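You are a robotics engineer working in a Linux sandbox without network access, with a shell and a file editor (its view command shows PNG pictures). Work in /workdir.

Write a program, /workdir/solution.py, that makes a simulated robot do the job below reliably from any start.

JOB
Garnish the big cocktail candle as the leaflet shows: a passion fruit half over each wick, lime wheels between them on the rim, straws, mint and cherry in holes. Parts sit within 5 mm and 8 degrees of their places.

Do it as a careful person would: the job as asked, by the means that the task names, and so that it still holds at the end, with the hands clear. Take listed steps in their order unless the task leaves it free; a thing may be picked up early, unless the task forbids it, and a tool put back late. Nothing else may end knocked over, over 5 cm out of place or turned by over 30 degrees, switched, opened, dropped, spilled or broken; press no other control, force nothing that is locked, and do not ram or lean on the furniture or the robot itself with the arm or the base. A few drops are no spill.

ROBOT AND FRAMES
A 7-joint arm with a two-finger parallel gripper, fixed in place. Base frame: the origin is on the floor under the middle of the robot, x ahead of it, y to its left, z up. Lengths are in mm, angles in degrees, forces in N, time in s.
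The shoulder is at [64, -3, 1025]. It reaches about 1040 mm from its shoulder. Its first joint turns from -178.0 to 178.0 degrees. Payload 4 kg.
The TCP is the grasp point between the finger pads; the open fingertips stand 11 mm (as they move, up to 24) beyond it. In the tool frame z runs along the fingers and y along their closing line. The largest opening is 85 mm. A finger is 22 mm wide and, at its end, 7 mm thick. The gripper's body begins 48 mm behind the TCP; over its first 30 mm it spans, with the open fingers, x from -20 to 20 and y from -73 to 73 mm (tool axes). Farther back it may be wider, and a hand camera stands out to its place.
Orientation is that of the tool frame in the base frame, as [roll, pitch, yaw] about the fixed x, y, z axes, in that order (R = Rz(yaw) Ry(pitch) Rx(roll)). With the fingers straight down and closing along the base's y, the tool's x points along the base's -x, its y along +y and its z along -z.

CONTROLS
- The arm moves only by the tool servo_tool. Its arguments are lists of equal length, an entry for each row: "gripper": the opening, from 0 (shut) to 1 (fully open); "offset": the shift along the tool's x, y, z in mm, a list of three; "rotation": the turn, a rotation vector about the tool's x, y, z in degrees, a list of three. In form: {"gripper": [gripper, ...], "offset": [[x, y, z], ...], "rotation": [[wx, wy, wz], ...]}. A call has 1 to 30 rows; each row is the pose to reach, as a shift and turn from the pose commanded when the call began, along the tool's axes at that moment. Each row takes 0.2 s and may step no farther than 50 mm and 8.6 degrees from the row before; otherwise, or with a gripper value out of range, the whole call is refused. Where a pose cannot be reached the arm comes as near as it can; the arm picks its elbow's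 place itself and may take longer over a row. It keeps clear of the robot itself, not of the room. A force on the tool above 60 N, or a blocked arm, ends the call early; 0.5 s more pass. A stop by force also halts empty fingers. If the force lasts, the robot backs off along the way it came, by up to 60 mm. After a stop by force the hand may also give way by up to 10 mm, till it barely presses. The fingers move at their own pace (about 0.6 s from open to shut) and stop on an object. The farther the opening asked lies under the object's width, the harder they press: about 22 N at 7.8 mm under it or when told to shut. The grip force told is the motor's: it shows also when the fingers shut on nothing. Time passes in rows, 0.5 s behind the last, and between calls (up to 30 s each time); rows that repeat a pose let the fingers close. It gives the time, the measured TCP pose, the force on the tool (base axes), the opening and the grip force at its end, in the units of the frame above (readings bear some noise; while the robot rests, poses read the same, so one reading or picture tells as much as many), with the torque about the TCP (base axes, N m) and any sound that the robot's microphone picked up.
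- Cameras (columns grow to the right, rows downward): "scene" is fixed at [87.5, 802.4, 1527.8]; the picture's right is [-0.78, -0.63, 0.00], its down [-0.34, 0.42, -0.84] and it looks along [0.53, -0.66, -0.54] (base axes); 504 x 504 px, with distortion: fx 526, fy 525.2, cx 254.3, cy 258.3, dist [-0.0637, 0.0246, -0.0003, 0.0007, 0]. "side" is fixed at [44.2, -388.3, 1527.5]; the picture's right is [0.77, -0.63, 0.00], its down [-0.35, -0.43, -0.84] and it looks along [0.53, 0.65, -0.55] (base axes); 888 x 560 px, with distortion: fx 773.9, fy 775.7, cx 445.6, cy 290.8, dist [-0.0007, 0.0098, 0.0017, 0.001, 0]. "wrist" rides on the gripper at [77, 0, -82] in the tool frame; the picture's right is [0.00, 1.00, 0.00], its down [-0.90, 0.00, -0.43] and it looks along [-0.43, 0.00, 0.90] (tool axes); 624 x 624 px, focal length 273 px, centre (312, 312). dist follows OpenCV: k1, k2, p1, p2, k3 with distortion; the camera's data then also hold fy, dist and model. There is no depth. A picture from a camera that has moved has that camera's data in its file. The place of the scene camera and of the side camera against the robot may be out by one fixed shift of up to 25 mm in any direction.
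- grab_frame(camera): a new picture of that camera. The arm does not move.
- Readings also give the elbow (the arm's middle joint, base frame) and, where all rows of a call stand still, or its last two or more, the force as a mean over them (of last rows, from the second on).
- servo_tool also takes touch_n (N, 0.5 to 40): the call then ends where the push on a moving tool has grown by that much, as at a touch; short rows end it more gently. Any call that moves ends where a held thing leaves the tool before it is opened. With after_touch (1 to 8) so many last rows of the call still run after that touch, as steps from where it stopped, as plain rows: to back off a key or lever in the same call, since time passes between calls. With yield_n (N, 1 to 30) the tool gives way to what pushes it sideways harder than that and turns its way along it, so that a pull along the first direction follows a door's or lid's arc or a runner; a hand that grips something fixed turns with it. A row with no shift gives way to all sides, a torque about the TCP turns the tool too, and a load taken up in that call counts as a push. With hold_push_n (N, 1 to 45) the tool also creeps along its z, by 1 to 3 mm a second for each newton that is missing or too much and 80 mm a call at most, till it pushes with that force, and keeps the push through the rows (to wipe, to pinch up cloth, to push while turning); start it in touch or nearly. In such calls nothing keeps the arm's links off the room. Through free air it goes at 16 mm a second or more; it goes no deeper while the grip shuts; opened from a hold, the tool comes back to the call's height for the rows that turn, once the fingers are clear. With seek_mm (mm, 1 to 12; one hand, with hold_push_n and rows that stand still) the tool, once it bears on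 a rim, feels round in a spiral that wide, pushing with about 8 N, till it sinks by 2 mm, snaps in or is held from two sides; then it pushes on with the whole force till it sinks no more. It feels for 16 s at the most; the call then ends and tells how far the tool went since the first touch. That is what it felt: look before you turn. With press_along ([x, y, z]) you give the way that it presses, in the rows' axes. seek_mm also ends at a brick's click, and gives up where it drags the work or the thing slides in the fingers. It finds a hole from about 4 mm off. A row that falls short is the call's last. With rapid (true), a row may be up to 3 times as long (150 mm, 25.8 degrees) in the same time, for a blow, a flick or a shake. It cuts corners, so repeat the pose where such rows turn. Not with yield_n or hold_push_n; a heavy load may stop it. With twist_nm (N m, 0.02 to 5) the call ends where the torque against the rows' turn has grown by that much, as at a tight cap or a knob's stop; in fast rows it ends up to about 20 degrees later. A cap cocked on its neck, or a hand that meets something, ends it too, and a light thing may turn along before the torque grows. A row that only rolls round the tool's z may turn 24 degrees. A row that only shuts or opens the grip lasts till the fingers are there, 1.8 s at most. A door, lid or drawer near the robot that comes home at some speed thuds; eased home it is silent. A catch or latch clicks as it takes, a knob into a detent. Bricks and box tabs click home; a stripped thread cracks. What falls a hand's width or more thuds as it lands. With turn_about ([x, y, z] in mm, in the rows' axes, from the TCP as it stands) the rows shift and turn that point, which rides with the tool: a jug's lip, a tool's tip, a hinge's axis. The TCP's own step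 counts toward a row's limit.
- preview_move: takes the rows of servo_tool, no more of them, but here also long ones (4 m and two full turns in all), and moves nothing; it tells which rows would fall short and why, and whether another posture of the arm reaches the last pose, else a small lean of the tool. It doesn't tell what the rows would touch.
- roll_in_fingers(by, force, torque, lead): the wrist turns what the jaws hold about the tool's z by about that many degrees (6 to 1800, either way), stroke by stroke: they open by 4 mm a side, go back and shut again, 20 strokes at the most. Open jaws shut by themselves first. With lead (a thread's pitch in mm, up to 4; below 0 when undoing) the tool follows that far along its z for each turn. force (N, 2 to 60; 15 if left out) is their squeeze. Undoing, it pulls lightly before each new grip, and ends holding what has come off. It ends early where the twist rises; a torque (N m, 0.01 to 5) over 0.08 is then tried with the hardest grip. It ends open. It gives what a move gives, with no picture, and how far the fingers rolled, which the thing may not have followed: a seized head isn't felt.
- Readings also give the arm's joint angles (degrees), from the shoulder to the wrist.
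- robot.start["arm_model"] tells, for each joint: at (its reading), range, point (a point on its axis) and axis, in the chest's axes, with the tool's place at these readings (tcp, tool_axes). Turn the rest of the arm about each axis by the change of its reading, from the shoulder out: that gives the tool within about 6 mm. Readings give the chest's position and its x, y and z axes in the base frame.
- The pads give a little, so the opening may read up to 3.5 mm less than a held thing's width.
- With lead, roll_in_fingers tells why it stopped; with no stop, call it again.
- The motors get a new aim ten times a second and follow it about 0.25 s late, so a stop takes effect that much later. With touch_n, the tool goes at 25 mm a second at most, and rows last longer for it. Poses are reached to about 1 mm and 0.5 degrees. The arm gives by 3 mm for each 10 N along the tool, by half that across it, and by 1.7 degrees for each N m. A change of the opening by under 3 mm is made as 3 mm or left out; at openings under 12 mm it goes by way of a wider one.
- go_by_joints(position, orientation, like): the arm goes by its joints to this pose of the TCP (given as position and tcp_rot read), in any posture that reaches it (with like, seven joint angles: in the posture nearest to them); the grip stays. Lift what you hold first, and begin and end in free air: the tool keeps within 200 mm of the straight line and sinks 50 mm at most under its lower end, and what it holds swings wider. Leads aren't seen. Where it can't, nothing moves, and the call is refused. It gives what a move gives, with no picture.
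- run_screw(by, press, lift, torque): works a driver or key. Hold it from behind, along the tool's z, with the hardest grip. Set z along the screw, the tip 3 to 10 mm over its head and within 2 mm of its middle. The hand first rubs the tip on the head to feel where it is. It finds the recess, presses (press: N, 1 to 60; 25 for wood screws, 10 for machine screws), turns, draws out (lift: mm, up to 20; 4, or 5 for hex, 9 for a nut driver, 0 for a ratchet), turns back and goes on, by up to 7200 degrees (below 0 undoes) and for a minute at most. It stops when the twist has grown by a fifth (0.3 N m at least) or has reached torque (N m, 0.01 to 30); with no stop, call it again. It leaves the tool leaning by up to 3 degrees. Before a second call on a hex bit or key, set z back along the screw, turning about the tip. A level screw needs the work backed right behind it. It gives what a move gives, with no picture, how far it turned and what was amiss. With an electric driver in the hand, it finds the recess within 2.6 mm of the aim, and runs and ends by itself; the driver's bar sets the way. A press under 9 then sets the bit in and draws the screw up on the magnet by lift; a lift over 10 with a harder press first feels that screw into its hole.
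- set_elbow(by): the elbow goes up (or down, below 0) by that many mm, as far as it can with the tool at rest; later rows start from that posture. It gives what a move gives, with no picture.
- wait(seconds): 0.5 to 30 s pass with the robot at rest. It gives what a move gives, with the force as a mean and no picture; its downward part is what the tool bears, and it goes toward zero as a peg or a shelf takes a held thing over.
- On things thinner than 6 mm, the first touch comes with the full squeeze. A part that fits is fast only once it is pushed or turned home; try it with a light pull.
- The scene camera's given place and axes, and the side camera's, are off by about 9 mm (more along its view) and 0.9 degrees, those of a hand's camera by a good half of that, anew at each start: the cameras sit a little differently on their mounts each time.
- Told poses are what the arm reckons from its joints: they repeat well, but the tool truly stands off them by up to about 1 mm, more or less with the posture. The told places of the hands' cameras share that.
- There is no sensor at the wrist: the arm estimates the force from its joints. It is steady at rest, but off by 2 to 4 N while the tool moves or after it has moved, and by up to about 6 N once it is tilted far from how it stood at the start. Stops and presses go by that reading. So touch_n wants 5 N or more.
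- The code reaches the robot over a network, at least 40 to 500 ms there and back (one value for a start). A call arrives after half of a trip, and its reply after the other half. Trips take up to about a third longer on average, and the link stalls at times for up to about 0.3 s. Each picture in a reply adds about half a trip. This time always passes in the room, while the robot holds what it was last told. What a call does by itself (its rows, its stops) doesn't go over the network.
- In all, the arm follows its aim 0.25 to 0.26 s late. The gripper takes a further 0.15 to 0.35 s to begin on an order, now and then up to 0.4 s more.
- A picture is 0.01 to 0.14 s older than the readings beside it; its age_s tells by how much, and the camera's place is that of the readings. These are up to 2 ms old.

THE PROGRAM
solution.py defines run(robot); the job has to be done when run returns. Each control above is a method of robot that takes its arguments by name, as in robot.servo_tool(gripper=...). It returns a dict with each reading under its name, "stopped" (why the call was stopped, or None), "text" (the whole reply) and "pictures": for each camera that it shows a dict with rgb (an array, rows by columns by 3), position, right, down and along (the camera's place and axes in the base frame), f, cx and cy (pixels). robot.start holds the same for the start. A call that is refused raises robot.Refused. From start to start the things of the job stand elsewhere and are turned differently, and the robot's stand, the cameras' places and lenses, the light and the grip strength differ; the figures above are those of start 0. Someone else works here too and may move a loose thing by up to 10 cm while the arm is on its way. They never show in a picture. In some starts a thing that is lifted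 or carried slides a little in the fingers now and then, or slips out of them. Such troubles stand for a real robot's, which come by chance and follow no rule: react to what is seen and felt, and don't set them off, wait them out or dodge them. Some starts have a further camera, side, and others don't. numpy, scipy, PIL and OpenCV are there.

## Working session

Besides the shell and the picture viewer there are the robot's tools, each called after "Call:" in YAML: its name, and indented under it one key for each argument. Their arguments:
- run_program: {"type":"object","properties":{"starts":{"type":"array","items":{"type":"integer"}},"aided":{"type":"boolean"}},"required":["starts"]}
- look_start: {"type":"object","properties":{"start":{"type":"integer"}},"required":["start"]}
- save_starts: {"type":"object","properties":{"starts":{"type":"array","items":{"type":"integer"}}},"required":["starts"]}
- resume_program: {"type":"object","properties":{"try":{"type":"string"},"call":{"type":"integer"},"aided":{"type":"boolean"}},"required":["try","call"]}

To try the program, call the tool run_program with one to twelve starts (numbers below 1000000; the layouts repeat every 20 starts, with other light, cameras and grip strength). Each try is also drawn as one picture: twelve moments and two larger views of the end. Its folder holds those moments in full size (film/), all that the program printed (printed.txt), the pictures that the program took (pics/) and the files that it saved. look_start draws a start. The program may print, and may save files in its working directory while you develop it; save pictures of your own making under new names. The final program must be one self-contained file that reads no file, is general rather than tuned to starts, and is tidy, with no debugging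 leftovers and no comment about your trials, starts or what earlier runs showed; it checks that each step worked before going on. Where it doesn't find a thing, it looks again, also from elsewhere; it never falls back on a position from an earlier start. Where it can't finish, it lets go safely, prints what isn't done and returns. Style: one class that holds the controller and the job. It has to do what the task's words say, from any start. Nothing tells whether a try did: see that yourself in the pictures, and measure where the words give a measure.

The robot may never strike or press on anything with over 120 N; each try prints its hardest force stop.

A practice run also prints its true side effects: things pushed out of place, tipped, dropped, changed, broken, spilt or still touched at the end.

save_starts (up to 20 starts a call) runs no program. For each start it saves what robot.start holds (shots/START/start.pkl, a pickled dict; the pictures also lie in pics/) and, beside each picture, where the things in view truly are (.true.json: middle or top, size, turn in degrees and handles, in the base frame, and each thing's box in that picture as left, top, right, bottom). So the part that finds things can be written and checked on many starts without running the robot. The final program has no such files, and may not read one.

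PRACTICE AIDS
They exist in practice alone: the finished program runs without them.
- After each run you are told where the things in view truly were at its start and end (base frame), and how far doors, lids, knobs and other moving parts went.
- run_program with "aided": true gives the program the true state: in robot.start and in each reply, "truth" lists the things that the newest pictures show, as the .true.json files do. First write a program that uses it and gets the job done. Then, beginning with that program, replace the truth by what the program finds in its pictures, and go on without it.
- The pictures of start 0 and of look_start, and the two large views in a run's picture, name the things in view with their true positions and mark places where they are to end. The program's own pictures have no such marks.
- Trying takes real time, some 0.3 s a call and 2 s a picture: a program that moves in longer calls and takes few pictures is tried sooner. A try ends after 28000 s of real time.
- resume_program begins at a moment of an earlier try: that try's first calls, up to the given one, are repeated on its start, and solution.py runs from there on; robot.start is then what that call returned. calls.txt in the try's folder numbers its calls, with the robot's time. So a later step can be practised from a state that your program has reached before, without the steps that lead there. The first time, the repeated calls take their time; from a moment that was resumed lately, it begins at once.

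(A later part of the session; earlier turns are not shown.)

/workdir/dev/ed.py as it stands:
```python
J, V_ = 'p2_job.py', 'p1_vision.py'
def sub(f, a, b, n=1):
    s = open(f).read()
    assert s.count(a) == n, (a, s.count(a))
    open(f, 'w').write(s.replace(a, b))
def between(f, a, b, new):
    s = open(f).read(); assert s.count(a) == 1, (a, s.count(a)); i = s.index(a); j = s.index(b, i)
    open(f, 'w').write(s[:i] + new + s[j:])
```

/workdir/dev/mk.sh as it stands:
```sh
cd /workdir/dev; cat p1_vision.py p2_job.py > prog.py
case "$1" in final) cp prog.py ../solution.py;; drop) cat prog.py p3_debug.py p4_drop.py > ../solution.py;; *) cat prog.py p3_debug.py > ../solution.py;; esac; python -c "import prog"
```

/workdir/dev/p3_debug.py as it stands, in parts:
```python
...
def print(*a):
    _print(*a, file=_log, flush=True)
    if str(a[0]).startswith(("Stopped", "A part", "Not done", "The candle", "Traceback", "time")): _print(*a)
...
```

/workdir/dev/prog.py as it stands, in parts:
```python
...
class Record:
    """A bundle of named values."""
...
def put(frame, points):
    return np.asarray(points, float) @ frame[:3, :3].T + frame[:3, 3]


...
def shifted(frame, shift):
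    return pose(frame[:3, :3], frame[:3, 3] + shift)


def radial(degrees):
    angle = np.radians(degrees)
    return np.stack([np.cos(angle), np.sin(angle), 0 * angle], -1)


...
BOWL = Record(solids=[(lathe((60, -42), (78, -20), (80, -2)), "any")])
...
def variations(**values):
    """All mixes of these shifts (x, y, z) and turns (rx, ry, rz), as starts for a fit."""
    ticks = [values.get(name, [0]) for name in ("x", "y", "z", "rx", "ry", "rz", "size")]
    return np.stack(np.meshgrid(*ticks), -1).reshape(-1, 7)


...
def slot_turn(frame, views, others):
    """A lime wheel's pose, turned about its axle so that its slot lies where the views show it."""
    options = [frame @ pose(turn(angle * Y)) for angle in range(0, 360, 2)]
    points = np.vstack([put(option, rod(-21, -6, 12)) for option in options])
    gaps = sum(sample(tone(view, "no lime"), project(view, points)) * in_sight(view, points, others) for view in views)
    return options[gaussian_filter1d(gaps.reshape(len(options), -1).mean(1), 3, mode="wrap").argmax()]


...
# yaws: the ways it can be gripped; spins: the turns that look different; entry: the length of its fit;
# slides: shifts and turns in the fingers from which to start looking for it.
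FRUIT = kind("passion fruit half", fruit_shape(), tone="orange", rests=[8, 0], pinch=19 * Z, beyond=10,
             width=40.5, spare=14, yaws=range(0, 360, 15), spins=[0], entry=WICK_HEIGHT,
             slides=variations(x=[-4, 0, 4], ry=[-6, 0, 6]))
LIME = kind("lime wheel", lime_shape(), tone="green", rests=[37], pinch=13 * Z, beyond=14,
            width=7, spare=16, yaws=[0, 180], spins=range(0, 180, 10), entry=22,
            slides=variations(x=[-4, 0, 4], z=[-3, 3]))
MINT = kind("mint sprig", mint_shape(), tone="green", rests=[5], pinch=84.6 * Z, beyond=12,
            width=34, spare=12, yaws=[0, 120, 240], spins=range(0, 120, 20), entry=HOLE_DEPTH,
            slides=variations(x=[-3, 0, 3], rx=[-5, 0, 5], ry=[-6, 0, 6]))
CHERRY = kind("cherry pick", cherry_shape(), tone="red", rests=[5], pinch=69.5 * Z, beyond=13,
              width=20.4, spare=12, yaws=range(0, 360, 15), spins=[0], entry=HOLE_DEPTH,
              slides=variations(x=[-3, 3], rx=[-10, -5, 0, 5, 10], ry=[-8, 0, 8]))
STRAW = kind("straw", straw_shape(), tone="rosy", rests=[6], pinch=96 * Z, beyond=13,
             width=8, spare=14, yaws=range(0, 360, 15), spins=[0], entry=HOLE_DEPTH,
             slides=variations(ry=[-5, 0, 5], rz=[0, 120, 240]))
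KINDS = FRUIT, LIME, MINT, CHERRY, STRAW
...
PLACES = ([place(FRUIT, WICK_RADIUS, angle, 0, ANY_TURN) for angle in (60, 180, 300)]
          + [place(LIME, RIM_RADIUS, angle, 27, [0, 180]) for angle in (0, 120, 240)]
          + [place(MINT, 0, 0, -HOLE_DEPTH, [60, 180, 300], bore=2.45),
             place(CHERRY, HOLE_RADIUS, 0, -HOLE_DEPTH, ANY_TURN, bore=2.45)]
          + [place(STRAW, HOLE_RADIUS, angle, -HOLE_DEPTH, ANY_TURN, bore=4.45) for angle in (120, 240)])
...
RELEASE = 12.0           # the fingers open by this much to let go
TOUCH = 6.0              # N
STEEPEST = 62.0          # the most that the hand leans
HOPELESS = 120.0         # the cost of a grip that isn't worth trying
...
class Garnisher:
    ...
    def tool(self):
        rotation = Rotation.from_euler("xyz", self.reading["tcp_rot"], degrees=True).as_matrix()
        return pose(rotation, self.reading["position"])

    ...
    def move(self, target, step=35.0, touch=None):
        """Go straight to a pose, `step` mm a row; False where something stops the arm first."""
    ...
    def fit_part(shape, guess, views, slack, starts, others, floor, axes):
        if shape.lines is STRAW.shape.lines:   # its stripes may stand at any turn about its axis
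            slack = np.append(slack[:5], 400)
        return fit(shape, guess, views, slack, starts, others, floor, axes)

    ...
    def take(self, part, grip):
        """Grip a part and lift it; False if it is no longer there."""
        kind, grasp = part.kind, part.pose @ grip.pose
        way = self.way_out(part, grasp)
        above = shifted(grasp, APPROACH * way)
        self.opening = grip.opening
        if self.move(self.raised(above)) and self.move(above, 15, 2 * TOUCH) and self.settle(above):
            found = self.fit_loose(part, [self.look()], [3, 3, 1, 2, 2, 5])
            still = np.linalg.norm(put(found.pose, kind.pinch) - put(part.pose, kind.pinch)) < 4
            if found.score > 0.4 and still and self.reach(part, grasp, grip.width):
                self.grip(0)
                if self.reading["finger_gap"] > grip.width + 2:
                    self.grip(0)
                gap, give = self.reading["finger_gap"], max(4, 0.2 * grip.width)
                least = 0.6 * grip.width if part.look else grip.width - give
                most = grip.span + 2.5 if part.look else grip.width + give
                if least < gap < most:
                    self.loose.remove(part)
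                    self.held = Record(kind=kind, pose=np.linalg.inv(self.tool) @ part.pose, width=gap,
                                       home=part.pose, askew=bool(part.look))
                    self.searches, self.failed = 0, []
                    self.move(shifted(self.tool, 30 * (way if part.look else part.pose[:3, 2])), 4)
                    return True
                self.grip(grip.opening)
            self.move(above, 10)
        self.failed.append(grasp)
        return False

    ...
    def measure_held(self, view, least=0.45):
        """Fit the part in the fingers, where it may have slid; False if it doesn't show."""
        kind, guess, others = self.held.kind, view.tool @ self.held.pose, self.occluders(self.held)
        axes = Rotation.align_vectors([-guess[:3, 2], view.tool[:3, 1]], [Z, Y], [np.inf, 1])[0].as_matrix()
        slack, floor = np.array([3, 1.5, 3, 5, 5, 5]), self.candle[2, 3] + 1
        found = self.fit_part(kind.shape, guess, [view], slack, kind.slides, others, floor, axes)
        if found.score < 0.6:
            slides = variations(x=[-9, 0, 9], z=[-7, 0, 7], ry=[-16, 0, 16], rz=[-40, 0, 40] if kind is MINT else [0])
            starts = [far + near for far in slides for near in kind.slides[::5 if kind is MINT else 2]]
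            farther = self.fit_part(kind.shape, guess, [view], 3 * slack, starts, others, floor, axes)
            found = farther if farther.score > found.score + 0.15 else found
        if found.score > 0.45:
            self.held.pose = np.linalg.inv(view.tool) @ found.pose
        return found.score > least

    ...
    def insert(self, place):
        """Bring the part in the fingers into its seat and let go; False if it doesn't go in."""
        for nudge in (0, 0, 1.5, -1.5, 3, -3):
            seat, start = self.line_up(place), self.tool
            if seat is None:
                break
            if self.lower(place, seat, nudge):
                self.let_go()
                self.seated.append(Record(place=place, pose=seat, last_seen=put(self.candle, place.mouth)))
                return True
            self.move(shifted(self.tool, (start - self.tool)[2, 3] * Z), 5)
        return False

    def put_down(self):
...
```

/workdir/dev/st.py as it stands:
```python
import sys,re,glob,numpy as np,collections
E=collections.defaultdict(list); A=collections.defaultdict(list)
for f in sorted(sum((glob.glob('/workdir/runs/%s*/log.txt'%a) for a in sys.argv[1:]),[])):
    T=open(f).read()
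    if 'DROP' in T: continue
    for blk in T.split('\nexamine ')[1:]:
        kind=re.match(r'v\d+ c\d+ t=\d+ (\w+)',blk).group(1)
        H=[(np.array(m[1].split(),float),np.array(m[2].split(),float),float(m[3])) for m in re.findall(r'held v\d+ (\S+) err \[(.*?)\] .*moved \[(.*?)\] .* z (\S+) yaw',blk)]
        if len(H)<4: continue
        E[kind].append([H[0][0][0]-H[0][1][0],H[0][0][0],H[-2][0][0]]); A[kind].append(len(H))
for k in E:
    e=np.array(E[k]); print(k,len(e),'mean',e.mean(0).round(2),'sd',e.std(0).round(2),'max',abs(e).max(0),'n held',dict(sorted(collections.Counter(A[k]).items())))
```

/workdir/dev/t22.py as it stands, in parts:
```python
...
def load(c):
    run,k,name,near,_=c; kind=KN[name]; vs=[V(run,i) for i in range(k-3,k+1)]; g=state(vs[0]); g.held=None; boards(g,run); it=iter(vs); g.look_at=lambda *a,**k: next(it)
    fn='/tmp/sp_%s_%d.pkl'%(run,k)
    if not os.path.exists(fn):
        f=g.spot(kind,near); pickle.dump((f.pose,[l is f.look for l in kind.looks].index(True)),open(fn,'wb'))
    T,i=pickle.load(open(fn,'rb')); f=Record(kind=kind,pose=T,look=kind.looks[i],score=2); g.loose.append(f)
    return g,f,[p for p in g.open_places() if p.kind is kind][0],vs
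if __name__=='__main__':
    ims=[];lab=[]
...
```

```bash
cd /workdir/dev; cat > st3.py <<'EOF'
import sys,re,glob,numpy as np
for f in sorted(sum((glob.glob('/workdir/runs/%s*/log.txt'%a) for a in sys.argv[1:]),[])):
    T=open(f).read()
    if 'DROP' in T or 'spot v' in T: continue
    for blk in T.split('\nexamine ')[1:]:
        kind=re.match(r'v\d+ c\d+ t=\d+ (\w+)',blk).group(1)
        for i,m in enumerate(re.findall(r'held v\d+ (\S+) err \[(.*?)\] .*moved \[(.*?)\] \[(.*?)\] z (\S+) yaw \S+ lean (\S+)',blk)):
            e,a,b=(np.array(x.split(),float) for x in m[1:4])
            if np.linalg.norm(a)>3.5 or np.linalg.norm(b[:2])>4.5: print(f.split('/')[-2],kind[:4],i,'err',e,'mv',a,'rot',b,'z',m[4],'lean',m[5])
EOF
python st3.py 009 01 02 | sed 's/  */ /g' | cut -c1-130
```

```text
010_start12 lime 0 err [-0.4 0.7 0.7] mv [-0.4 0.9 12.9] rot [-0.7 0.6 -1. ] z 76.5 lean 0
010_start13 mint 5 err [-0.8 -2.3 -0.7] mv [ 0.9 0.2 -0.6] rot [0.4 5. 1. ] z 65.6 lean 6
010_start14 lime 0 err [ 1.2 0.4 -2.3] mv [ 0.5 -0.3 3.7] rot [ 0. -0.2 -0.4] z 76.0 lean 0
010_start14 lime 1 err [-0.1 -0. -0.5] mv [ 0.6 -0.2 5.3] rot [-0. 0.3 0.5] z 60.2 lean 1
010_start16 lime 0 err [ 1.3 -0.9 -1. ] mv [2. 0.3 3.9] rot [0.6 0. 0.1] z 84.6 lean 0
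011_start19 lime 0 err [ 2. 1.4 -0.9] mv [1. 0.3 5.3] rot [ 0.5 -0. -1.8] z 83.2 lean 0
011_start24 lime 0 err [ 3.1 -1.2 -1.2] mv [2.8 0.6 5.4] rot [ 0.6 -0.2 1.1] z 74.6 lean 0
011_start24 lime 1 err [ 0.2 -0.8 1.2] mv [-2.3 0.1 2.8] rot [0.2 0. 0.1] z 62.2 lean 1
011_start26 cher 0 err [-1.8 -0.3 1.9] mv [-1.1 -0.1 -0.2] rot [-12. -1.3 -0.2] z 84.7 lean 0
020_start58 lime 0 err [ 0.5 0.7 -1.3] mv [1.1 0.6 7.6] rot [ 0.8 -0. -1.7] z 81.5 lean 8
020_start58 cher 0 err [-0.7 0.2 -0.5] mv [ 0.1 -0.3 -0.8] rot [ 7.7 1.1 -0.5] z 85.0 lean 0
020_start59 mint 0 err [ 3. -0.1 -0.5] mv [ 0.7 1. -2. ] rot [ 4.6 0.2 -3.8] z 66.2 lean 0
020_start60 pass 0 err [-0.5 0.1 1.4] mv [ 0. -0.3 -4.3] rot [ 0.4 -0.5 -1.3] z 59.7 lean 0
020_start61 lime 0 err [ 0.9 -0.2 -0.2] mv [ 1.5 -0. 4.6] rot [-0.6 0.1 -0.9] z 82.9 lean 8
020_start63 cher 0 err [-0.9 -0.1 -0.3] mv [ 0.5 -0.4 -1.1] rot [ 7.2 -2. -0.1] z 85.3 lean 0
```

```bash
cd /workdir/dev; cat > t30.py <<'EOF'
import sys,glob,pickle,cv2,numpy as np,collections
import prog
from prog import *
from multiprocessing import Pool
cv2.setNumThreads(1)
N={"passion fruit half": ("pass", 10.5), "lime wheel": ("lime", 0), "mint sprig": ("mint", 48.5), "cherry pick": ("cher", 40), "straw": ("stri", 55)}
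K={k.name:k for k in KINDS}
def seqs(d):
    cur=[]
    for f in sorted(glob.glob(d+'/v*.pkl')):
        p=pickle.load(open(f,'rb'))
        if p['held'] and p['truth']: cur.append(p)
        else:
            if len(cur)>=4: yield cur[:3]
            cur=[]
def view(p): return Record(rgb=np.float32(cv2.imdecode(p['png'],1)),maps={},tool=p['tool'],camera=p['camera'],gap=p['gap'],focal=p['focal'],centre=p['centre'])
def err(p,kind,held):
    frame=p['tool']@held; T=[t for t in p['truth'] if t['name'].startswith(N[kind.name][0])]
    mids=[put(frame,N[kind.name][1]*Z+2.65*radial(a)*(kind is MINT)) for a in (0,120,240)]
    if not T: return np.full(3,np.nan)
    return min(((m-t['centre'])@p['tool'][:3,:3] for m in mids for t in T),key=np.linalg.norm)
def measure(p,v,kind,held,slack,size):
    prog.SIZE_SLACK=size
    others=[(K[n].shape,f) for n,f in p['loose']]+[(PLACES[i].kind.shape,p['candle']@f) for i,f in p['seated']]+[(BOWL,p['candle'])]
    guess=v.tool@held; axes=Rotation.align_vectors([-guess[:3,2],v.tool[:3,1]],[Z,Y],[np.inf,1])[0].as_matrix()
    slack=np.array(slack,float); floor=p['candle'][2,3]+1
    found=Garnisher.fit_part(kind.shape,guess,[v],slack,kind.slides,others,floor,axes)
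    if found.score<0.6:
        slides=variations(x=[-9,0,9],z=[-7,0,7],ry=[-16,0,16],rz=[-40,0,40] if kind is MINT else [0])
        starts=[far+near for far in slides for near in kind.slides[::5 if kind is MINT else 2]]
        far=Garnisher.fit_part(kind.shape,guess,[v],3*np.array([3,1.5,3,5,5,5]),starts,others,floor,axes)
        found=far if far.score>found.score+0.15 else found
    return (np.linalg.inv(v.tool)@found.pose if found.score>0.45 else held),found.score
VAR={'A':([3,1.5,3,5,5,5],1.2),'B':([1,1.5,4,5,5,5],1.2),'C':([0.5,1.5,4,5,5,5],1.2),'D':([1,1.5,4,5,5,5],3.0),'E':([0.5,1.5,4,5,5,5],3.0)}
def work(d):
    out=[]
    for s in seqs(d):
        kind=K[s[0]['held'][0]]; V=[view(p) for p in s]; r={}
        for name,(slack,size) in VAR.items():
            held=s[0]['held'][1]
            for p,v in zip(s,V): held,sc=measure(p,v,kind,held,slack,size)
            r[name]=np.append(np.nanmean([err(p,kind,held) for p in s],0),sc)
        r['0']=np.append(np.nanmean([err(p,kind,s[0]['held'][1]) for p in s],0),0)
        out.append((d,kind.name,r))
    return out
if __name__=='__main__':
    D=[d for d in sorted(sum((glob.glob('/workdir/runs/%s*'%a) for a in sys.argv[1:]),[])) if 'DROP' not in open(d+'/log.txt').read()]
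    R=sum(Pool(2).map(work,D,1),[]); pickle.dump(R,open('/tmp/t30.pkl','wb'))
    for k in K:
        for name in ['0']+list(VAR):
            e=np.array([r[name] for _,n,r in R if n==k]); e=e[np.isfinite(e[:,0])]
            if len(e): print(k[:6],name,len(e),'x mean %.2f sd %.2f rms %.2f max %.1f | z rms %.2f max %.1f | score %.2f'%(e[:,0].mean(),e[:,0].std(),np.sqrt((e[:,0]**2).mean()),abs(e[:,0]).max(),np.sqrt((e[:,2]**2).mean()),abs(e[:,2]).max(),e[:,3].mean()))
EOF
export OMP_NUM_THREADS=1 OPENBLAS_NUM_THREADS=1; time python t30.py 010 011 020 022 2>&1 | grep -v Warn | tail -32
```

```text
passio 0 8 x mean -0.33 sd 0.55 rms 0.64 max 1.4 | z rms 0.60 max 0.9 | score 0.00
passio A 8 x mean 0.26 sd 0.41 rms 0.49 max 1.1 | z rms 0.67 max 1.0 | score 0.87
passio B 8 x mean 0.21 sd 0.44 rms 0.49 max 1.0 | z rms 0.62 max 0.9 | score 0.87
passio C 8 x mean -0.02 sd 0.46 rms 0.46 max 0.8 | z rms 0.46 max 0.7 | score 0.88
passio D 8 x mean -0.07 sd 0.47 rms 0.47 max 0.8 | z rms 0.46 max 0.7 | score 0.88
passio E 8 x mean -0.23 sd 0.51 rms 0.56 max 1.1 | z rms 0.54 max 0.8 | score 0.88
lime w 0 98 x mean -0.02 sd 0.56 rms 0.56 max 1.5 | z rms 1.99 max 9.2 | score 0.00
lime w A 98 x mean -0.35 sd 0.61 rms 0.70 max 1.8 | z rms 1.25 max 4.0 | score 0.87
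lime w B 98 x mean -0.30 sd 0.53 rms 0.61 max 1.6 | z rms 1.23 max 4.1 | score 0.87
lime w C 98 x mean -0.18 sd 0.50 rms 0.53 max 1.5 | z rms 1.18 max 3.5 | score 0.87
lime w D 98 x mean -0.14 sd 0.52 rms 0.54 max 1.6 | z rms 1.13 max 3.3 | score 0.87
lime w E 98 x mean -0.06 sd 0.54 rms 0.55 max 1.5 | z rms 1.18 max 3.6 | score 0.86
mint s 0 34 x mean 0.02 sd 0.71 rms 0.71 max 1.8 | z rms 1.62 max 4.4 | score 0.00
mint s A 34 x mean 0.57 sd 1.16 rms 1.30 max 2.9 | z rms 1.05 max 2.7 | score 0.71
mint s B 34 x mean 0.26 sd 1.19 rms 1.21 max 3.4 | z rms 0.99 max 2.8 | score 0.71
mint s C 34 x mean 0.02 sd 1.08 rms 1.08 max 4.6 | z rms 1.10 max 3.1 | score 0.71
mint s D 34 x mean -0.12 sd 1.26 rms 1.27 max 4.3 | z rms 1.08 max 3.0 | score 0.71
mint s E 34 x mean -0.29 sd 1.19 rms 1.23 max 4.6 | z rms 1.21 max 3.2 | score 0.71
cherry 0 34 x mean 0.14 sd 0.74 rms 0.76 max 1.8 | z rms 0.98 max 2.7 | score 0.00
cherry A 34 x mean -1.29 sd 0.91 rms 1.58 max 3.7 | z rms 1.59 max 3.9 | score 0.83
cherry B 34 x mean -0.95 sd 0.62 rms 1.13 max 2.1 | z rms 1.06 max 2.9 | score 0.83
cherry C 34 x mean -0.57 sd 0.68 rms 0.88 max 1.8 | z rms 0.84 max 2.7 | score 0.82
cherry D 34 x mean -0.66 sd 0.67 rms 0.94 max 2.5 | z rms 0.91 max 2.7 | score 0.83
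cherry E 34 x mean -0.36 sd 0.73 rms 0.81 max 2.0 | z rms 0.91 max 3.2 | score 0.83
straw 0 67 x mean 0.14 sd 0.54 rms 0.56 max 2.3 | z rms 1.97 max 3.5 | score 0.00
straw A 67 x mean 0.59 sd 0.67 rms 0.89 max 2.3 | z rms 1.45 max 7.4 | score 0.87
straw B 67 x mean 0.30 sd 0.46 rms 0.55 max 1.7 | z rms 1.29 max 3.1 | score 0.87
straw C 67 x mean 0.17 sd 0.45 rms 0.48 max 1.7 | z rms 1.35 max 3.2 | score 0.86
straw D 67 x mean 0.21 sd 0.47 rms 0.51 max 1.6 | z rms 1.33 max 3.1 | score 0.87
straw E 67 x mean 0.09 sd 0.48 rms 0.49 max 1.7 | z rms 1.42 max 3.3 | score 0.87
real	5m27.064s
user	10m30.640s
sys	0m2.254s
```

```bash
cd /workdir/dev; python - <<'EOF'
from ed import *
sub(J, '''# slides: shifts and turns in the fingers from which to start looking for it.
''', '''# slides: shifts and turns in the fingers from which to start looking for it; play: how far it may
# shift across the pads as they close.
''')
sub(J, 'slides=variations(x=[-4, 0, 4], ry=[-6, 0, 6]))', 'slides=variations(x=[-4, 0, 4], ry=[-6, 0, 6]), play=0.6)')
sub(J, 'slides=variations(x=[-4, 0, 4], z=[-3, 3]))', 'slides=variations(x=[-4, 0, 4], z=[-3, 3]), play=0.6)')
sub(J, 'slides=variations(x=[-3, 0, 3], rx=[-5, 0, 5], ry=[-6, 0, 6]))', 'slides=variations(x=[-3, 0, 3], rx=[-5, 0, 5], ry=[-6, 0, 6]), play=2.0)')
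sub(J, 'slides=variations(x=[-3, 3], rx=[-10, -5, 0, 5, 10], ry=[-8, 0, 8]))', 'slides=variations(x=[-3, 3], rx=[-10, -5, 0, 5, 10], ry=[-8, 0, 8]), play=0.5)')
sub(J, 'slides=variations(ry=[-5, 0, 5], rz=[0, 120, 240]))', 'slides=variations(ry=[-5, 0, 5], rz=[0, 120, 240]), play=0.6)')
sub(J, '''TOUCH = 6.0              # N
''', '''MOST_PLAY = 3.0          # in the fingers, of a part that had fallen or has met something
TOUCH = 6.0              # N
''')
sub(J, '''                                       home=part.pose, askew=bool(part.look))
''', '''                                       home=part.pose, askew=bool(part.look),
                                       play=MOST_PLAY if part.look else kind.play)
''')
sub(J, '''        slack, floor = np.array([3, 1.5, 3, 5, 5, 5]), self.candle[2, 3] + 1
''', '''        slack, floor = [self.held.play, 1.5, 3.5, 5, 5, 5], self.candle[2, 3] + 1
''')
sub(J, 'guess, [view], 3 * slack, starts', 'guess, [view], [9, 4.5, 9, 15, 15, 15], starts')
sub(J, '''            self.move(shifted(self.tool, (start - self.tool)[2, 3] * Z), 5)
''', '''            self.move(shifted(self.tool, (start - self.tool)[2, 3] * Z), 5)
            self.held.play = min(2 * self.held.play, MOST_PLAY)
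''')
EOF
sh mk.sh; awk 'length>120' prog.py
```

```text
(no output)
```

Call:
run_program:
  starts: [318,324,215,69,70,71,72,73]
  aided: true

```text
start 318: the program ran to its end; ended at 621 s after 444 calls; force stops 0; side effects: none; picture: runs/024_start318/film.png
truly, at the start (base frame, mm): big cocktail candle middle [475.0, -31.0, 956.0], turned -95.0 degrees; passion fruit half middle [414.0, 275.0, 919.0], turned -90.0 degrees; passion fruit half middle [480.0, 275.0, 919.0], turned -90.0 degrees; passion fruit half middle [546.0, 275.0, 919.0], turned -90.0 degrees; lime wheel middle [422.0, 185.0, 937.0], turned -90.0 degrees; lime wheel middle [480.0, 185.0, 937.0], turned -90.0 degrees; lime wheel middle [538.0, 185.0, 937.0], turned -90.0 degrees; striped wax straw middle [534.0, -182.0, 961.0], turned -88.0 degrees; striped wax straw middle [536.0, -262.0, 961.0], turned -88.0 degrees; cherry pick middle [455.0, -266.0, 946.0], turned -88.0 degrees; mint sprig middle [452.0, -185.0, 955.0], turned -88.0 degrees; pick board middle [495.0, -223.0, 915.0], turned -88.0 degrees
truly, at the end (base frame, mm): big cocktail candle middle [475.0, -31.0, 956.0], turned -95.0 degrees; passion fruit half middle [455.0, -60.0, 989.0], turned -56.0 degrees; passion fruit half middle [511.0, -34.0, 989.0], turned 135.0 degrees; passion fruit half middle [460.0, 2.0, 989.0], turned 174.0 degrees; lime wheel middle [519.0, 33.0, 1005.0], turned 57.0 degrees; lime wheel middle [398.0, -24.0, 1005.0], turned -6.0 degrees; lime wheel middle [509.0, -101.0, 1005.0], turned -64.0 degrees; striped wax straw middle [498.0, 2.0, 1005.0], turned 99.0 degrees; striped wax straw middle [492.0, -68.0, 1005.0], turned -3.0 degrees; cherry pick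 middle [435.0, -27.0, 990.0], turned 16.0 degrees; mint sprig middle [478.0, -31.0, 998.0], turned -6.0 degrees; pick board middle [495.0, -223.0, 915.0], turned -88.0 degrees; fruit board middle [480.0, 230.0, 917.0], turned -90.0 degrees; garnish leaflet middle [710.0, 215.0, 1033.0], turned -90.0 degrees; steel pouring jug middle [809.0, -66.0, 978.0], turned 38.0 degrees; waxy teaspoon middle [721.0, -225.0, 907.0], turned -1.0 degrees
truly, parts that move: kitchen scale tare button slides from 0 (shut) to 2 (open) mm: -0 at the start, -0 to -0 on the way, -0 at the end
The candle is garnished.
time 621.2 calls 444 pictures 96

start 324: the program ran to its end; ended at 664 s after 437 calls; force stops 0; side effects: none; picture: runs/024_start324/film.png
truly, at the start (base frame, mm): big cocktail candle middle [411.0, -52.0, 956.0], turned -98.0 degrees; passion fruit half middle [378.0, 249.0, 919.0], turned -96.0 degrees; passion fruit half middle [444.0, 241.0, 919.0], turned -96.0 degrees; passion fruit half middle [509.0, 234.0, 919.0], turned -96.0 degrees; lime wheel middle [376.0, 158.0, 937.0], turned -96.0 degrees; lime wheel middle [434.0, 152.0, 937.0], turned -96.0 degrees; lime wheel middle [491.0, 145.0, 937.0], turned -96.0 degrees; striped wax straw middle [482.0, -242.0, 961.0], turned -88.0 degrees; striped wax straw middle [485.0, -322.0, 961.0], turned -88.0 degrees; cherry pick middle [404.0, -326.0, 946.0], turned -88.0 degrees; mint sprig middle [401.0, -246.0, 955.0], turned -88.0 degrees; fruit board middle [439.0, 197.0, 917.0], turned -96.0 degrees; garnish leaflet middle [660.0, 165.0, 1033.0], turned -90.0 degrees; kitchen scale tare button middle [594.0, 425.0, 919.0], slid to -0.0 (shut 0.0, open 2.0)
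truly, at the end (base frame, mm): big cocktail candle middle [482.0, -43.0, 956.0], turned -97.0 degrees; passion fruit half middle [518.0, -47.0, 989.0], turned 137.0 degrees; passion fruit half middle [467.0, -10.0, 989.0], turned 167.0 degrees; passion fruit half middle [460.0, -72.0, 989.0], turned -44.0 degrees; lime wheel middle [528.0, 19.0, 1005.0], turned 53.0 degrees; lime wheel middle [511.0, -114.0, 1005.0], turned -67.0 degrees; lime wheel middle [405.0, -33.0, 1005.0], turned -8.0 degrees; striped wax straw middle [505.0, -11.0, 1005.0], turned 88.0 degrees; striped wax straw middle [497.0, -80.0, 1005.0], turned 54.0 degrees; cherry pick middle [441.0, -38.0, 990.0], turned -30.0 degrees; mint sprig middle [486.0, -43.0, 998.0], turned -8.0 degrees; garnish leaflet middle [660.0, 165.0, 1033.0], turned -90.0 degrees; fruit board middle [439.0, 197.0, 917.0], turned -96.0 degrees; pick board middle [444.0, -284.0, 915.0], turned -88.0 degrees; steel pouring jug middle [759.0, -116.0, 978.0], turned 38.0 degrees; waxy teaspoon middle [671.0, -275.0, 907.0], turned -1.0 degrees
truly, parts that move: kitchen scale tare button slides from 0 (shut) to 2 (open) mm: -0 at the start, -0 to -0 on the way, -0 at the end
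The candle is garnished.
time 663.5 calls 437 pictures 100

start 215: the program ran to its end; ended at 744 s after 544 calls; force stops 0; side effects: none; picture: runs/024_start215/film.png
truly, at the start (base frame, mm): big cocktail candle middle [530.0, -52.0, 956.0], turned -69.0 degrees; passion fruit half middle [464.0, 244.0, 919.0], turned -90.0 degrees; passion fruit half middle [530.0, 244.0, 919.0], turned -90.0 degrees; passion fruit half middle [596.0, 244.0, 919.0], turned -90.0 degrees; lime wheel middle [473.0, 154.0, 937.0], turned -90.0 degrees; lime wheel middle [531.0, 154.0, 937.0], turned -90.0 degrees; lime wheel middle [589.0, 154.0, 937.0], turned -90.0 degrees; striped wax straw middle [574.0, -209.0, 961.0], turned -90.0 degrees; striped wax straw middle [575.0, -289.0, 961.0], turned -90.0 degrees; cherry pick middle [493.0, -291.0, 946.0], turned -90.0 degrees; mint sprig middle [492.0, -211.0, 955.0], turned -90.0 degrees; pick board middle [534.0, -250.0, 915.0], turned -90.0 degrees
truly, at the end (base frame, mm): big cocktail candle middle [530.0, -52.0, 956.0], turned -69.0 degrees; passion fruit half middle [565.0, -39.0, 989.0], turned 0.0 degrees; passion fruit half middle [525.0, -88.0, 989.0], turned -10.0 degrees; passion fruit half middle [503.0, -29.0, 989.0], turned -20.0 degrees; lime wheel middle [544.0, 24.0, 1005.0], turned -101.0 degrees; lime wheel middle [590.0, -101.0, 1005.0], turned 141.0 degrees; lime wheel middle [458.0, -80.0, 1005.0], turned 21.0 degrees; striped wax straw middle [561.0, -77.0, 1005.0], turned 42.0 degrees; striped wax straw middle [537.0, -12.0, 1005.0], turned 80.0 degrees; cherry pick middle [494.0, -67.0, 990.0], turned -11.0 degrees; mint sprig middle [532.0, -52.0, 998.0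], turned 20.0 degrees; pick board middle [534.0, -249.0, 915.0], turned -90.0 degrees; garnish leaflet middle [760.0, 165.0, 1033.0], turned -90.0 degrees; fruit board middle [530.0, 199.0, 917.0], turned -90.0 degrees; steel pouring jug middle [859.0, -116.0, 978.0], turned 38.0 degrees; waxy teaspoon middle [771.0, -275.0, 907.0], turned -1.0 degrees
truly, parts that move: kitchen scale tare button slides from 0 (shut) to 2 (open) mm: -0 at the start, -0 to -0 on the way, -0 at the end
The candle is garnished.
time 744.0 calls 544 pictures 119

start 69: the program ran to its end; ended at 655 s after 445 calls; force stops 0; side effects: none; picture: runs/024_start69/film.png
truly, at the start (base frame, mm): big cocktail candle middle [520.0, 101.0, 956.0], turned -115.0 degrees; passion fruit half middle [464.0, 375.0, 919.0], turned -90.0 degrees; passion fruit half middle [530.0, 375.0, 919.0], turned -90.0 degrees; passion fruit half middle [600.0, 365.0, 919.0], turned -100.0 degrees; lime wheel middle [472.0, 285.0, 937.0], turned -90.0 degrees; lime wheel middle [530.0, 285.0, 937.0], turned -90.0 degrees; lime wheel middle [588.0, 285.0, 937.0], turned -90.0 degrees; striped wax straw middle [555.0, -87.0, 961.0], turned -81.0 degrees; striped wax straw middle [568.0, -165.0, 961.0], turned -81.0 degrees; cherry pick middle [488.0, -180.0, 946.0], turned -81.0 degrees; mint sprig middle [475.0, -101.0, 955.0], turned -81.0 degrees; pick board middle [522.0, -132.0, 915.0], turned -81.0 degrees
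truly, at the end (base frame, mm): big cocktail candle middle [520.0, 101.0, 956.0], turned -115.0 degrees; passion fruit half middle [491.0, 81.0, 989.0], turned -50.0 degrees; passion fruit half middle [552.0, 86.0, 989.0], turned 13.0 degrees; passion fruit half middle [517.0, 138.0, 989.0], turned 34.0 degrees; lime wheel middle [526.0, 24.0, 1005.0], turned 95.0 degrees; lime wheel middle [449.0, 134.0, 1005.0], turned -26.0 degrees; lime wheel middle [584.0, 145.0, 1005.0], turned -145.0 degrees; striped wax straw middle [552.0, 124.0, 1005.0], turned 94.0 degrees; striped wax straw middle [523.0, 61.0, 1005.0], turned 34.0 degrees; cherry pick middle [483.0, 117.0, 990.0], turned -86.0 degrees; mint sprig middle [523.0, 98.0, 998.0], turned -26.0 degrees; fruit board middle [530.0, 330.0, 917.0], turned -90.0 degrees; pick board middle [522.0, -132.0, 915.0], turned -81.0 degrees; garnish leaflet middle [760.0, 315.0, 1033.0], turned -90.0 degrees; steel pouring jug middle [859.0, 34.0, 978.0], turned 38.0 degrees
truly, parts that move: kitchen scale tare button slides from 0 (shut) to 2 (open) mm: -0 at the start, -0 to -0 on the way, -0 at the end
The candle is garnished.
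time 654.9 calls 445 pictures 96

start 70: the program ran to its end; ended at 582 s after 428 calls; force stops 0; side effects: none; picture: runs/024_start70/film.png
truly, at the start (base frame, mm): big cocktail candle middle [454.0, 30.0, 956.0], turned -89.0 degrees; passion fruit half middle [414.0, 275.0, 919.0], turned -90.0 degrees; passion fruit half middle [480.0, 275.0, 919.0], turned -90.0 degrees; passion fruit half middle [546.0, 275.0, 919.0], turned -90.0 degrees; lime wheel middle [422.0, 185.0, 937.0], turned -90.0 degrees; lime wheel middle [480.0, 185.0, 937.0], turned -90.0 degrees; lime wheel middle [538.0, 185.0, 937.0], turned -90.0 degrees; striped wax straw middle [538.0, -181.0, 961.0], turned -107.0 degrees; striped wax straw middle [515.0, -257.0, 961.0], turned -107.0 degrees; cherry pick middle [436.0, -235.0, 946.0], turned -107.0 degrees; mint sprig middle [459.0, -158.0, 955.0], turned -107.0 degrees; pick board middle [488.0, -207.0, 915.0], turned -107.0 degrees
truly, at the end (base frame, mm): big cocktail candle middle [454.0, 30.0, 956.0], turned -89.0 degrees; passion fruit half middle [436.0, -1.0, 989.0], turned -29.0 degrees; passion fruit half middle [490.0, 31.0, 989.0], turned 133.0 degrees; passion fruit half middle [435.0, 60.0, 989.0], turned -178.0 degrees; lime wheel middle [492.0, 97.0, 1005.0], turned 60.0 degrees; lime wheel middle [492.0, -37.0, 1005.0], turned 120.0 degrees; lime wheel middle [376.0, 29.0, 1005.0], turned 1.0 degrees; striped wax straw middle [474.0, -4.0, 1005.0], turned -166.0 degrees; striped wax straw middle [473.0, 65.0, 1005.0], turned -74.0 degrees; cherry pick middle [414.0, 30.0, 990.0], turned -36.0 degrees; mint sprig middle [454.0, 28.0, 998.0], turned -120.0 degrees; fruit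 board middle [480.0, 230.0, 917.0], turned -90.0 degrees; pick board middle [488.0, -207.0, 915.0], turned -107.0 degrees; garnish leaflet middle [710.0, 215.0, 1033.0], turned -90.0 degrees; steel pouring jug middle [809.0, -66.0, 978.0], turned 38.0 degrees
truly, parts that move: kitchen scale tare button slides from 0 (shut) to 2 (open) mm: -0 at the start, -0 to -0 on the way, -0 at the end
The candle is garnished.
time 581.7 calls 428 pictures 92

start 71: the program ran to its end; ended at 604 s after 423 calls; force stops 0; side effects: none; picture: runs/024_start71/film.png
truly, at the start (base frame, mm): big cocktail candle middle [475.0, 28.0, 956.0], turned -95.0 degrees; passion fruit half middle [414.0, 275.0, 919.0], turned -90.0 degrees; passion fruit half middle [480.0, 275.0, 919.0], turned -90.0 degrees; passion fruit half middle [546.0, 275.0, 919.0], turned -90.0 degrees; lime wheel middle [422.0, 185.0, 937.0], turned -90.0 degrees; lime wheel middle [480.0, 185.0, 937.0], turned -90.0 degrees; lime wheel middle [538.0, 185.0, 937.0], turned -90.0 degrees; striped wax straw middle [544.0, -200.0, 961.0], turned -103.0 degrees; striped wax straw middle [526.0, -278.0, 961.0], turned -103.0 degrees; cherry pick middle [446.0, -260.0, 946.0], turned -103.0 degrees; mint sprig middle [464.0, -182.0, 955.0], turned -103.0 degrees; fruit board middle [480.0, 230.0, 917.0], turned -90.0 degrees; garnish leaflet middle [710.0, 215.0, 1033.0], turned -90.0 degrees; pick board middle [496.0, -230.0, 915.0], turned -103.0 degrees
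truly, at the end (base frame, mm): big cocktail candle middle [475.0, 28.0, 956.0], turned -95.0 degrees; passion fruit half middle [460.0, 61.0, 989.0], turned -175.0 degrees; passion fruit half middle [455.0, -2.0, 989.0], turned -45.0 degrees; passion fruit half middle [512.0, 25.0, 989.0], turned -164.0 degrees; lime wheel middle [507.0, -43.0, 1005.0], turned -67.0 degrees; lime wheel middle [520.0, 91.0, 1005.0], turned 53.0 degrees; lime wheel middle [397.0, 34.0, 1005.0], turned -5.0 degrees; striped wax straw middle [493.0, -9.0, 1005.0], turned 55.0 degrees; striped wax straw middle [498.0, 61.0, 1005.0], turned 92.0 degrees; cherry pick middle [436.0, 30.0, 990.0], turned -18.0 degrees; mint sprig middle [477.0, 28.0, 998.0], turned -5.0 degrees; fruit board middle [480.0, 230.0, 917.0], turned -90.0 degrees; garnish leaflet middle [710.0, 215.0, 1033.0], turned -90.0 degrees; pick board middle [496.0, -230.0, 915.0], turned -103.0 degrees; steel pouring jug middle [809.0, -66.0, 978.0], turned 38.0 degrees
truly, parts that move: kitchen scale tare button slides from 0 (shut) to 2 (open) mm: -0 at the start, -0 to -0 on the way, -0 at the end
The candle is garnished.
time 603.8 calls 423 pictures 91

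start 72: the program ran to its end; ended at 669 s after 424 calls; force stops 0; side effects: none; picture: runs/024_start72/film.png
truly, at the start (base frame, mm): big cocktail candle middle [576.0, -16.0, 956.0], turned 71.0 degrees; passion fruit half middle [514.0, 275.0, 919.0], turned -90.0 degrees; passion fruit half middle [580.0, 275.0, 919.0], turned -90.0 degrees; passion fruit half middle [646.0, 275.0, 919.0], turned -90.0 degrees; lime wheel middle [522.0, 185.0, 937.0], turned -90.0 degrees; lime wheel middle [580.0, 185.0, 937.0], turned -90.0 degrees; lime wheel middle [638.0, 185.0, 937.0], turned -90.0 degrees; striped wax straw middle [593.0, -175.0, 961.0], turned -84.0 degrees; striped wax straw middle [601.0, -254.0, 961.0], turned -84.0 degrees; cherry pick middle [520.0, -264.0, 946.0], turned -84.0 degrees; mint sprig middle [512.0, -184.0, 955.0], turned -84.0 degrees; fruit board middle [580.0, 230.0, 917.0], turned -90.0 degrees
truly, at the end (base frame, mm): big cocktail candle middle [576.0, -16.0, 956.0], turned 71.0 degrees; passion fruit half middle [543.0, -4.0, 989.0], turned -68.0 degrees; passion fruit half middle [583.0, -51.0, 989.0], turned 11.0 degrees; passion fruit half middle [603.0, 8.0, 989.0], turned 131.0 degrees; lime wheel middle [518.0, -66.0, 1005.0], turned 41.0 degrees; lime wheel middle [650.0, -42.0, 1005.0], turned 163.0 degrees; lime wheel middle [561.0, 60.0, 1005.0], turned -79.0 degrees; striped wax straw middle [546.0, -42.0, 1005.0], turned -25.0 degrees; striped wax straw middle [568.0, 23.0, 1005.0], turned 123.0 degrees; cherry pick middle [614.0, -30.0, 990.0], turned -23.0 degrees; mint sprig middle [580.0, -15.0, 998.0], turned 41.0 degrees; pick board middle [557.0, -219.0, 915.0], turned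 -84.0 degrees; fruit board middle [580.0, 230.0, 917.0], turned -90.0 degrees; garnish leaflet middle [822.0, 215.0, 1033.0], turned -90.0 degrees; steel pouring jug middle [909.0, -66.0, 978.0], turned 38.0 degrees; waxy teaspoon middle [821.0, -225.0, 907.0], turned -1.0 degrees
truly, parts that move: kitchen scale tare button slides from 0 (shut) to 2 (open) mm: -0 at the start, -0 to -0 on the way, -0 at the end
The candle is garnished.
time 668.8 calls 424 pictures 92

start 73: the program ran to its end; ended at 896 s after 467 calls; force stops 0; side effects: none; picture: runs/024_start73/film.png
truly, at the start (base frame, mm): big cocktail candle middle [555.0, 14.0, 956.0], turned 180.0 degrees; passion fruit half middle [527.0, 298.0, 919.0], turned -94.0 degrees; passion fruit half middle [592.0, 293.0, 919.0], turned -94.0 degrees; passion fruit half middle [658.0, 288.0, 919.0], turned -94.0 degrees; lime wheel middle [528.0, 207.0, 937.0], turned -94.0 degrees; lime wheel middle [586.0, 203.0, 937.0], turned -94.0 degrees; lime wheel middle [644.0, 199.0, 937.0], turned -94.0 degrees; striped wax straw middle [623.0, -180.0, 961.0], turned -95.0 degrees; striped wax straw middle [617.0, -260.0, 961.0], turned -95.0 degrees; cherry pick middle [535.0, -254.0, 946.0], turned -95.0 degrees; mint sprig middle [542.0, -174.0, 955.0], turned -95.0 degrees; pick board middle [580.0, -216.0, 915.0], turned -95.0 degrees
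truly, at the end (base frame, mm): big cocktail candle middle [595.0, -64.0, 956.0], turned -179.0 degrees; passion fruit half middle [563.0, -45.0, 989.0], turned -140.0 degrees; passion fruit half middle [626.0, -45.0, 989.0], turned 1.0 degrees; passion fruit half middle [596.0, -100.0, 989.0], turned 9.0 degrees; lime wheel middle [592.0, 14.0, 1005.0], turned -87.0 degrees; lime wheel middle [662.0, -102.0, 1005.0], turned 153.0 degrees; lime wheel middle [529.0, -105.0, 1005.0], turned 34.0 degrees; striped wax straw middle [623.0, -180.0, 961.0], turned -95.0 degrees; striped wax straw middle [616.0, -259.0, 961.0], turned -95.0 degrees; cherry pick middle [587.0, -61.0, 995.0], turned 176.0 degrees; mint sprig middle [596.0, -68.0, 998.0], turned -92.0 degrees; garnish leaflet middle [810.0, 215.0, 1033.0], turned -90.0 degrees; fruit board middle [589.0, 248.0, 917.0], turned -94.0 degrees; steel pouring jug middle [909.0, -66.0, 978.0], turned 38.0 degrees
truly, parts that move: kitchen scale tare button slides from 0 (shut) to 2 (open) mm: -0 at the start, -0 to -0 on the way, -0 at the end
Stopped: no cherry pick was found where the hand can get at it. Not done: cherry pick, straw, straw.
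time 896.0 calls 467 pictures 131
```

```bash
cd /workdir/dev; cp final_v1.py ../solution.py; python st.py 024; python st2.py 024; python an.py 024 | grep -v SHORT | cut -c1-170
```

```text
lime 23 mean [-0.11 -0.28 -0.44] sd [0.62 0.59 0.74] max [1.7 1.3 1.5] n held {4: 23}
mint 8 mean [-0.9  -0.56 -0.06] sd [1.91 1.94 1.69] max [4.1 4.4 3.8] n held {4: 7, 8: 1}
cherry 8 mean [-1.42 -1.75 -2.46] sd [4.46 4.94 5.58] max [13.1 14.7 16.9] n held {4: 6, 7: 1, 24: 1}
straw 14 mean [-0.08 -0.07  0.1 ] sd [0.47 0.48 0.64] max [0.8 0.8 1.6] n held {4: 13, 8: 1}
024_start215 cherry lean 2 z-0.7 e-2.4,-0.,0.6 t0.5/3 s0.78 | z-1.3 e-2.6,0.6,1.3 t0.4/3 s0.82 | z-1.7 e-3.,0.6,1.6 t0.2/3 s0.81 | z-3.1 e-3.8,0.8,2.9 t0.4/3 s0.81 | z-2.7 e-2.6,0.2,2.7 t0.5/0 s0.85 | z-29.4 e-2.9,0.3,2.5 t0.3/1 s0.79
024_start318 straw lean 0 z-1.7 e0.3,-0.6,-0.1 t0.1/0 s0.88 | z-26.5 e1.2,-0.2,-1.3 t1.1/2 s0.89
024_start69 mint lean 2 z0.9 e-0.,-3.9,-1.2 t3.2/4 s0.71 | z-27.3 e-0.4,-1.3,-1. t0.1/1 s0.68
== 024_start215 time 744.0 calls 544 pictures 119
  take False 0.14 54.5 [24.6, 26.5, -9.4, 86.6, 4.5, 67.6, -34.2] 0 68 -30
survey v19 3.0s pa 0.92 [531 244] | pa 0.90 [472 215] | pa 0.88 [597 244] | li 0.89 [590 154] | li 0.85 [531 154] | li 0.84 [473 154] | mi 0.58 [ 493 -209] | ch 0.69 [ 49
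== 024_start318 time 621.2 calls 444 pictures 96
== 024_start324 time 663.5 calls 437 pictures 100
   MOVED v4 big cocktail candle ([411.0, -52.0, 956.0], -98.0) [482.0, -43.0, 956.0] -97.0
  held v61 0.95 err [-0.8 -0.3  0.7] tilt 1.2/1 moved [-0.9  0.4  7.5] [0.9 0.5 0.4] z 81.2 yaw 53 lean 8 gap 7.0
== 024_start69 time 654.9 calls 445 pictures 96
== 024_start70 time 581.7 calls 428 pictures 92
  held v53 0.88 err [-1.1  0.6  1.5] tilt 1.0/2 moved [-0.8  0.3 11.7] [ 0.8  0.6 -1.1] z 77.7 yaw 61 lean 8 gap 7.2
== 024_start71 time 603.8 calls 423 pictures 91
  held v37 0.98 err [-1.2 -0.   1.6] tilt 1.0/1 moved [-0.5  0.3  4.7] [0.9 0.2 0.4] z 76.1 yaw 175 lean 7 gap 6.9
  held v60 0.87 err [-2.   2.9  1. ] tilt 5.2/5 moved [-0.1  0.2 -1.8] [ 5.3 -0.5  1.7] z 66.6 yaw 115 lean 1 gap 34.0
== 024_start72 time 668.8 calls 424 pictures 92
== 024_start73 time 896.0 calls 467 pictures 131
   MOVED v3 big cocktail candle ([555.0, 14.0, 956.0], 180.0) [595.0, -64.0, 956.0] -179.0
  held v77 0.62 err [-14.7  -3.8  -0.2] tilt 23.9/17 moved [-1.6 -0.5 -0.5] [ -7.4 -22.4   0.1] z 90.1 yaw 77 lean 1 gap 19.0
  held v78 0.72 err [-16.9  -4.8  -1.7] tilt 4.8/25 moved [-0.2 -0.2  0.6] [ 0.2 -4.7  0.9] z 15.2 yaw 78 lean 23 gap 19.7
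  held v83 0.55 err [-34.7  -7.1   4.6] tilt 0.5/68 moved [-1.3  0.2 -0.4] [ 0.1 -0.2  0.6] z -30.0 yaw 78 lean 28 gap 19.7
  sits v84 False ch 0.13 1.6 0.0 err [ 6.2 38.1 -4.3] tilt 0.0/103
  sits v87 True pa 0.76 1.4 6.3 err [-0.9  0.1  0.2] tilt 0.0/0
  sits v87 False ch 0.14 3.1 0.2 err [ 5.9 37.1 -4.3] tilt 0.0/103
spot v91 4s cherry pick ('0.50', 'err [  7.3   0.8 -17.6] tilt 67.5/103', array([594.6, -32.9, 988.7]))
plan 30s cost 120 None
survey v95 3.1s st 0.63 [ 617 -257] | st 0.53 [ 624 -179] leaflet None [array([713.5,   5. ])]
spot v99 4s cherry pick ('0.50', 'err [  8.2   2.4 -21.4] tilt 60.3/103', array([594.7, -33. , 988.2]))
plan 35s cost 120 None
spot v103 0s cherry pick None
spot v107 2s cherry pick None
spot v111 2s cherry pick ('0.34', 'err [0.7 1.4 5. ] tilt 106.5/103', array([595.6, -32.4, 991.6]))
spot v115 5s cherry pick ('0.49', 'err [  7.6   1.3 -18.9] tilt 64.6/103', array([595. , -33. , 988.7]))
plan 29s cost 120 None
survey v119 3.7s st 0.58 [ 624 -180] | st 0.56 [ 618 -258] leaflet None [array([713.5,   5. ])]
survey v123 2.2s st 0.67 [ 623 -178] | st 0.62 [ 617 -257] leaflet None [array([713.5,   5. ])]
survey v127 2.8s st 0.71 [ 616 -258] | st 0.57 [ 623 -178] leaflet None [array([713.5,   5. ])]
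survey v131 3.4s st 0.61 [ 617 -258] | st 0.52 [ 623 -178] leaflet None [array([713.5,   5. ])]
Stopped: no cherry pick was found where the hand can get at it. Not done: cherry pick, straw, straw.
```

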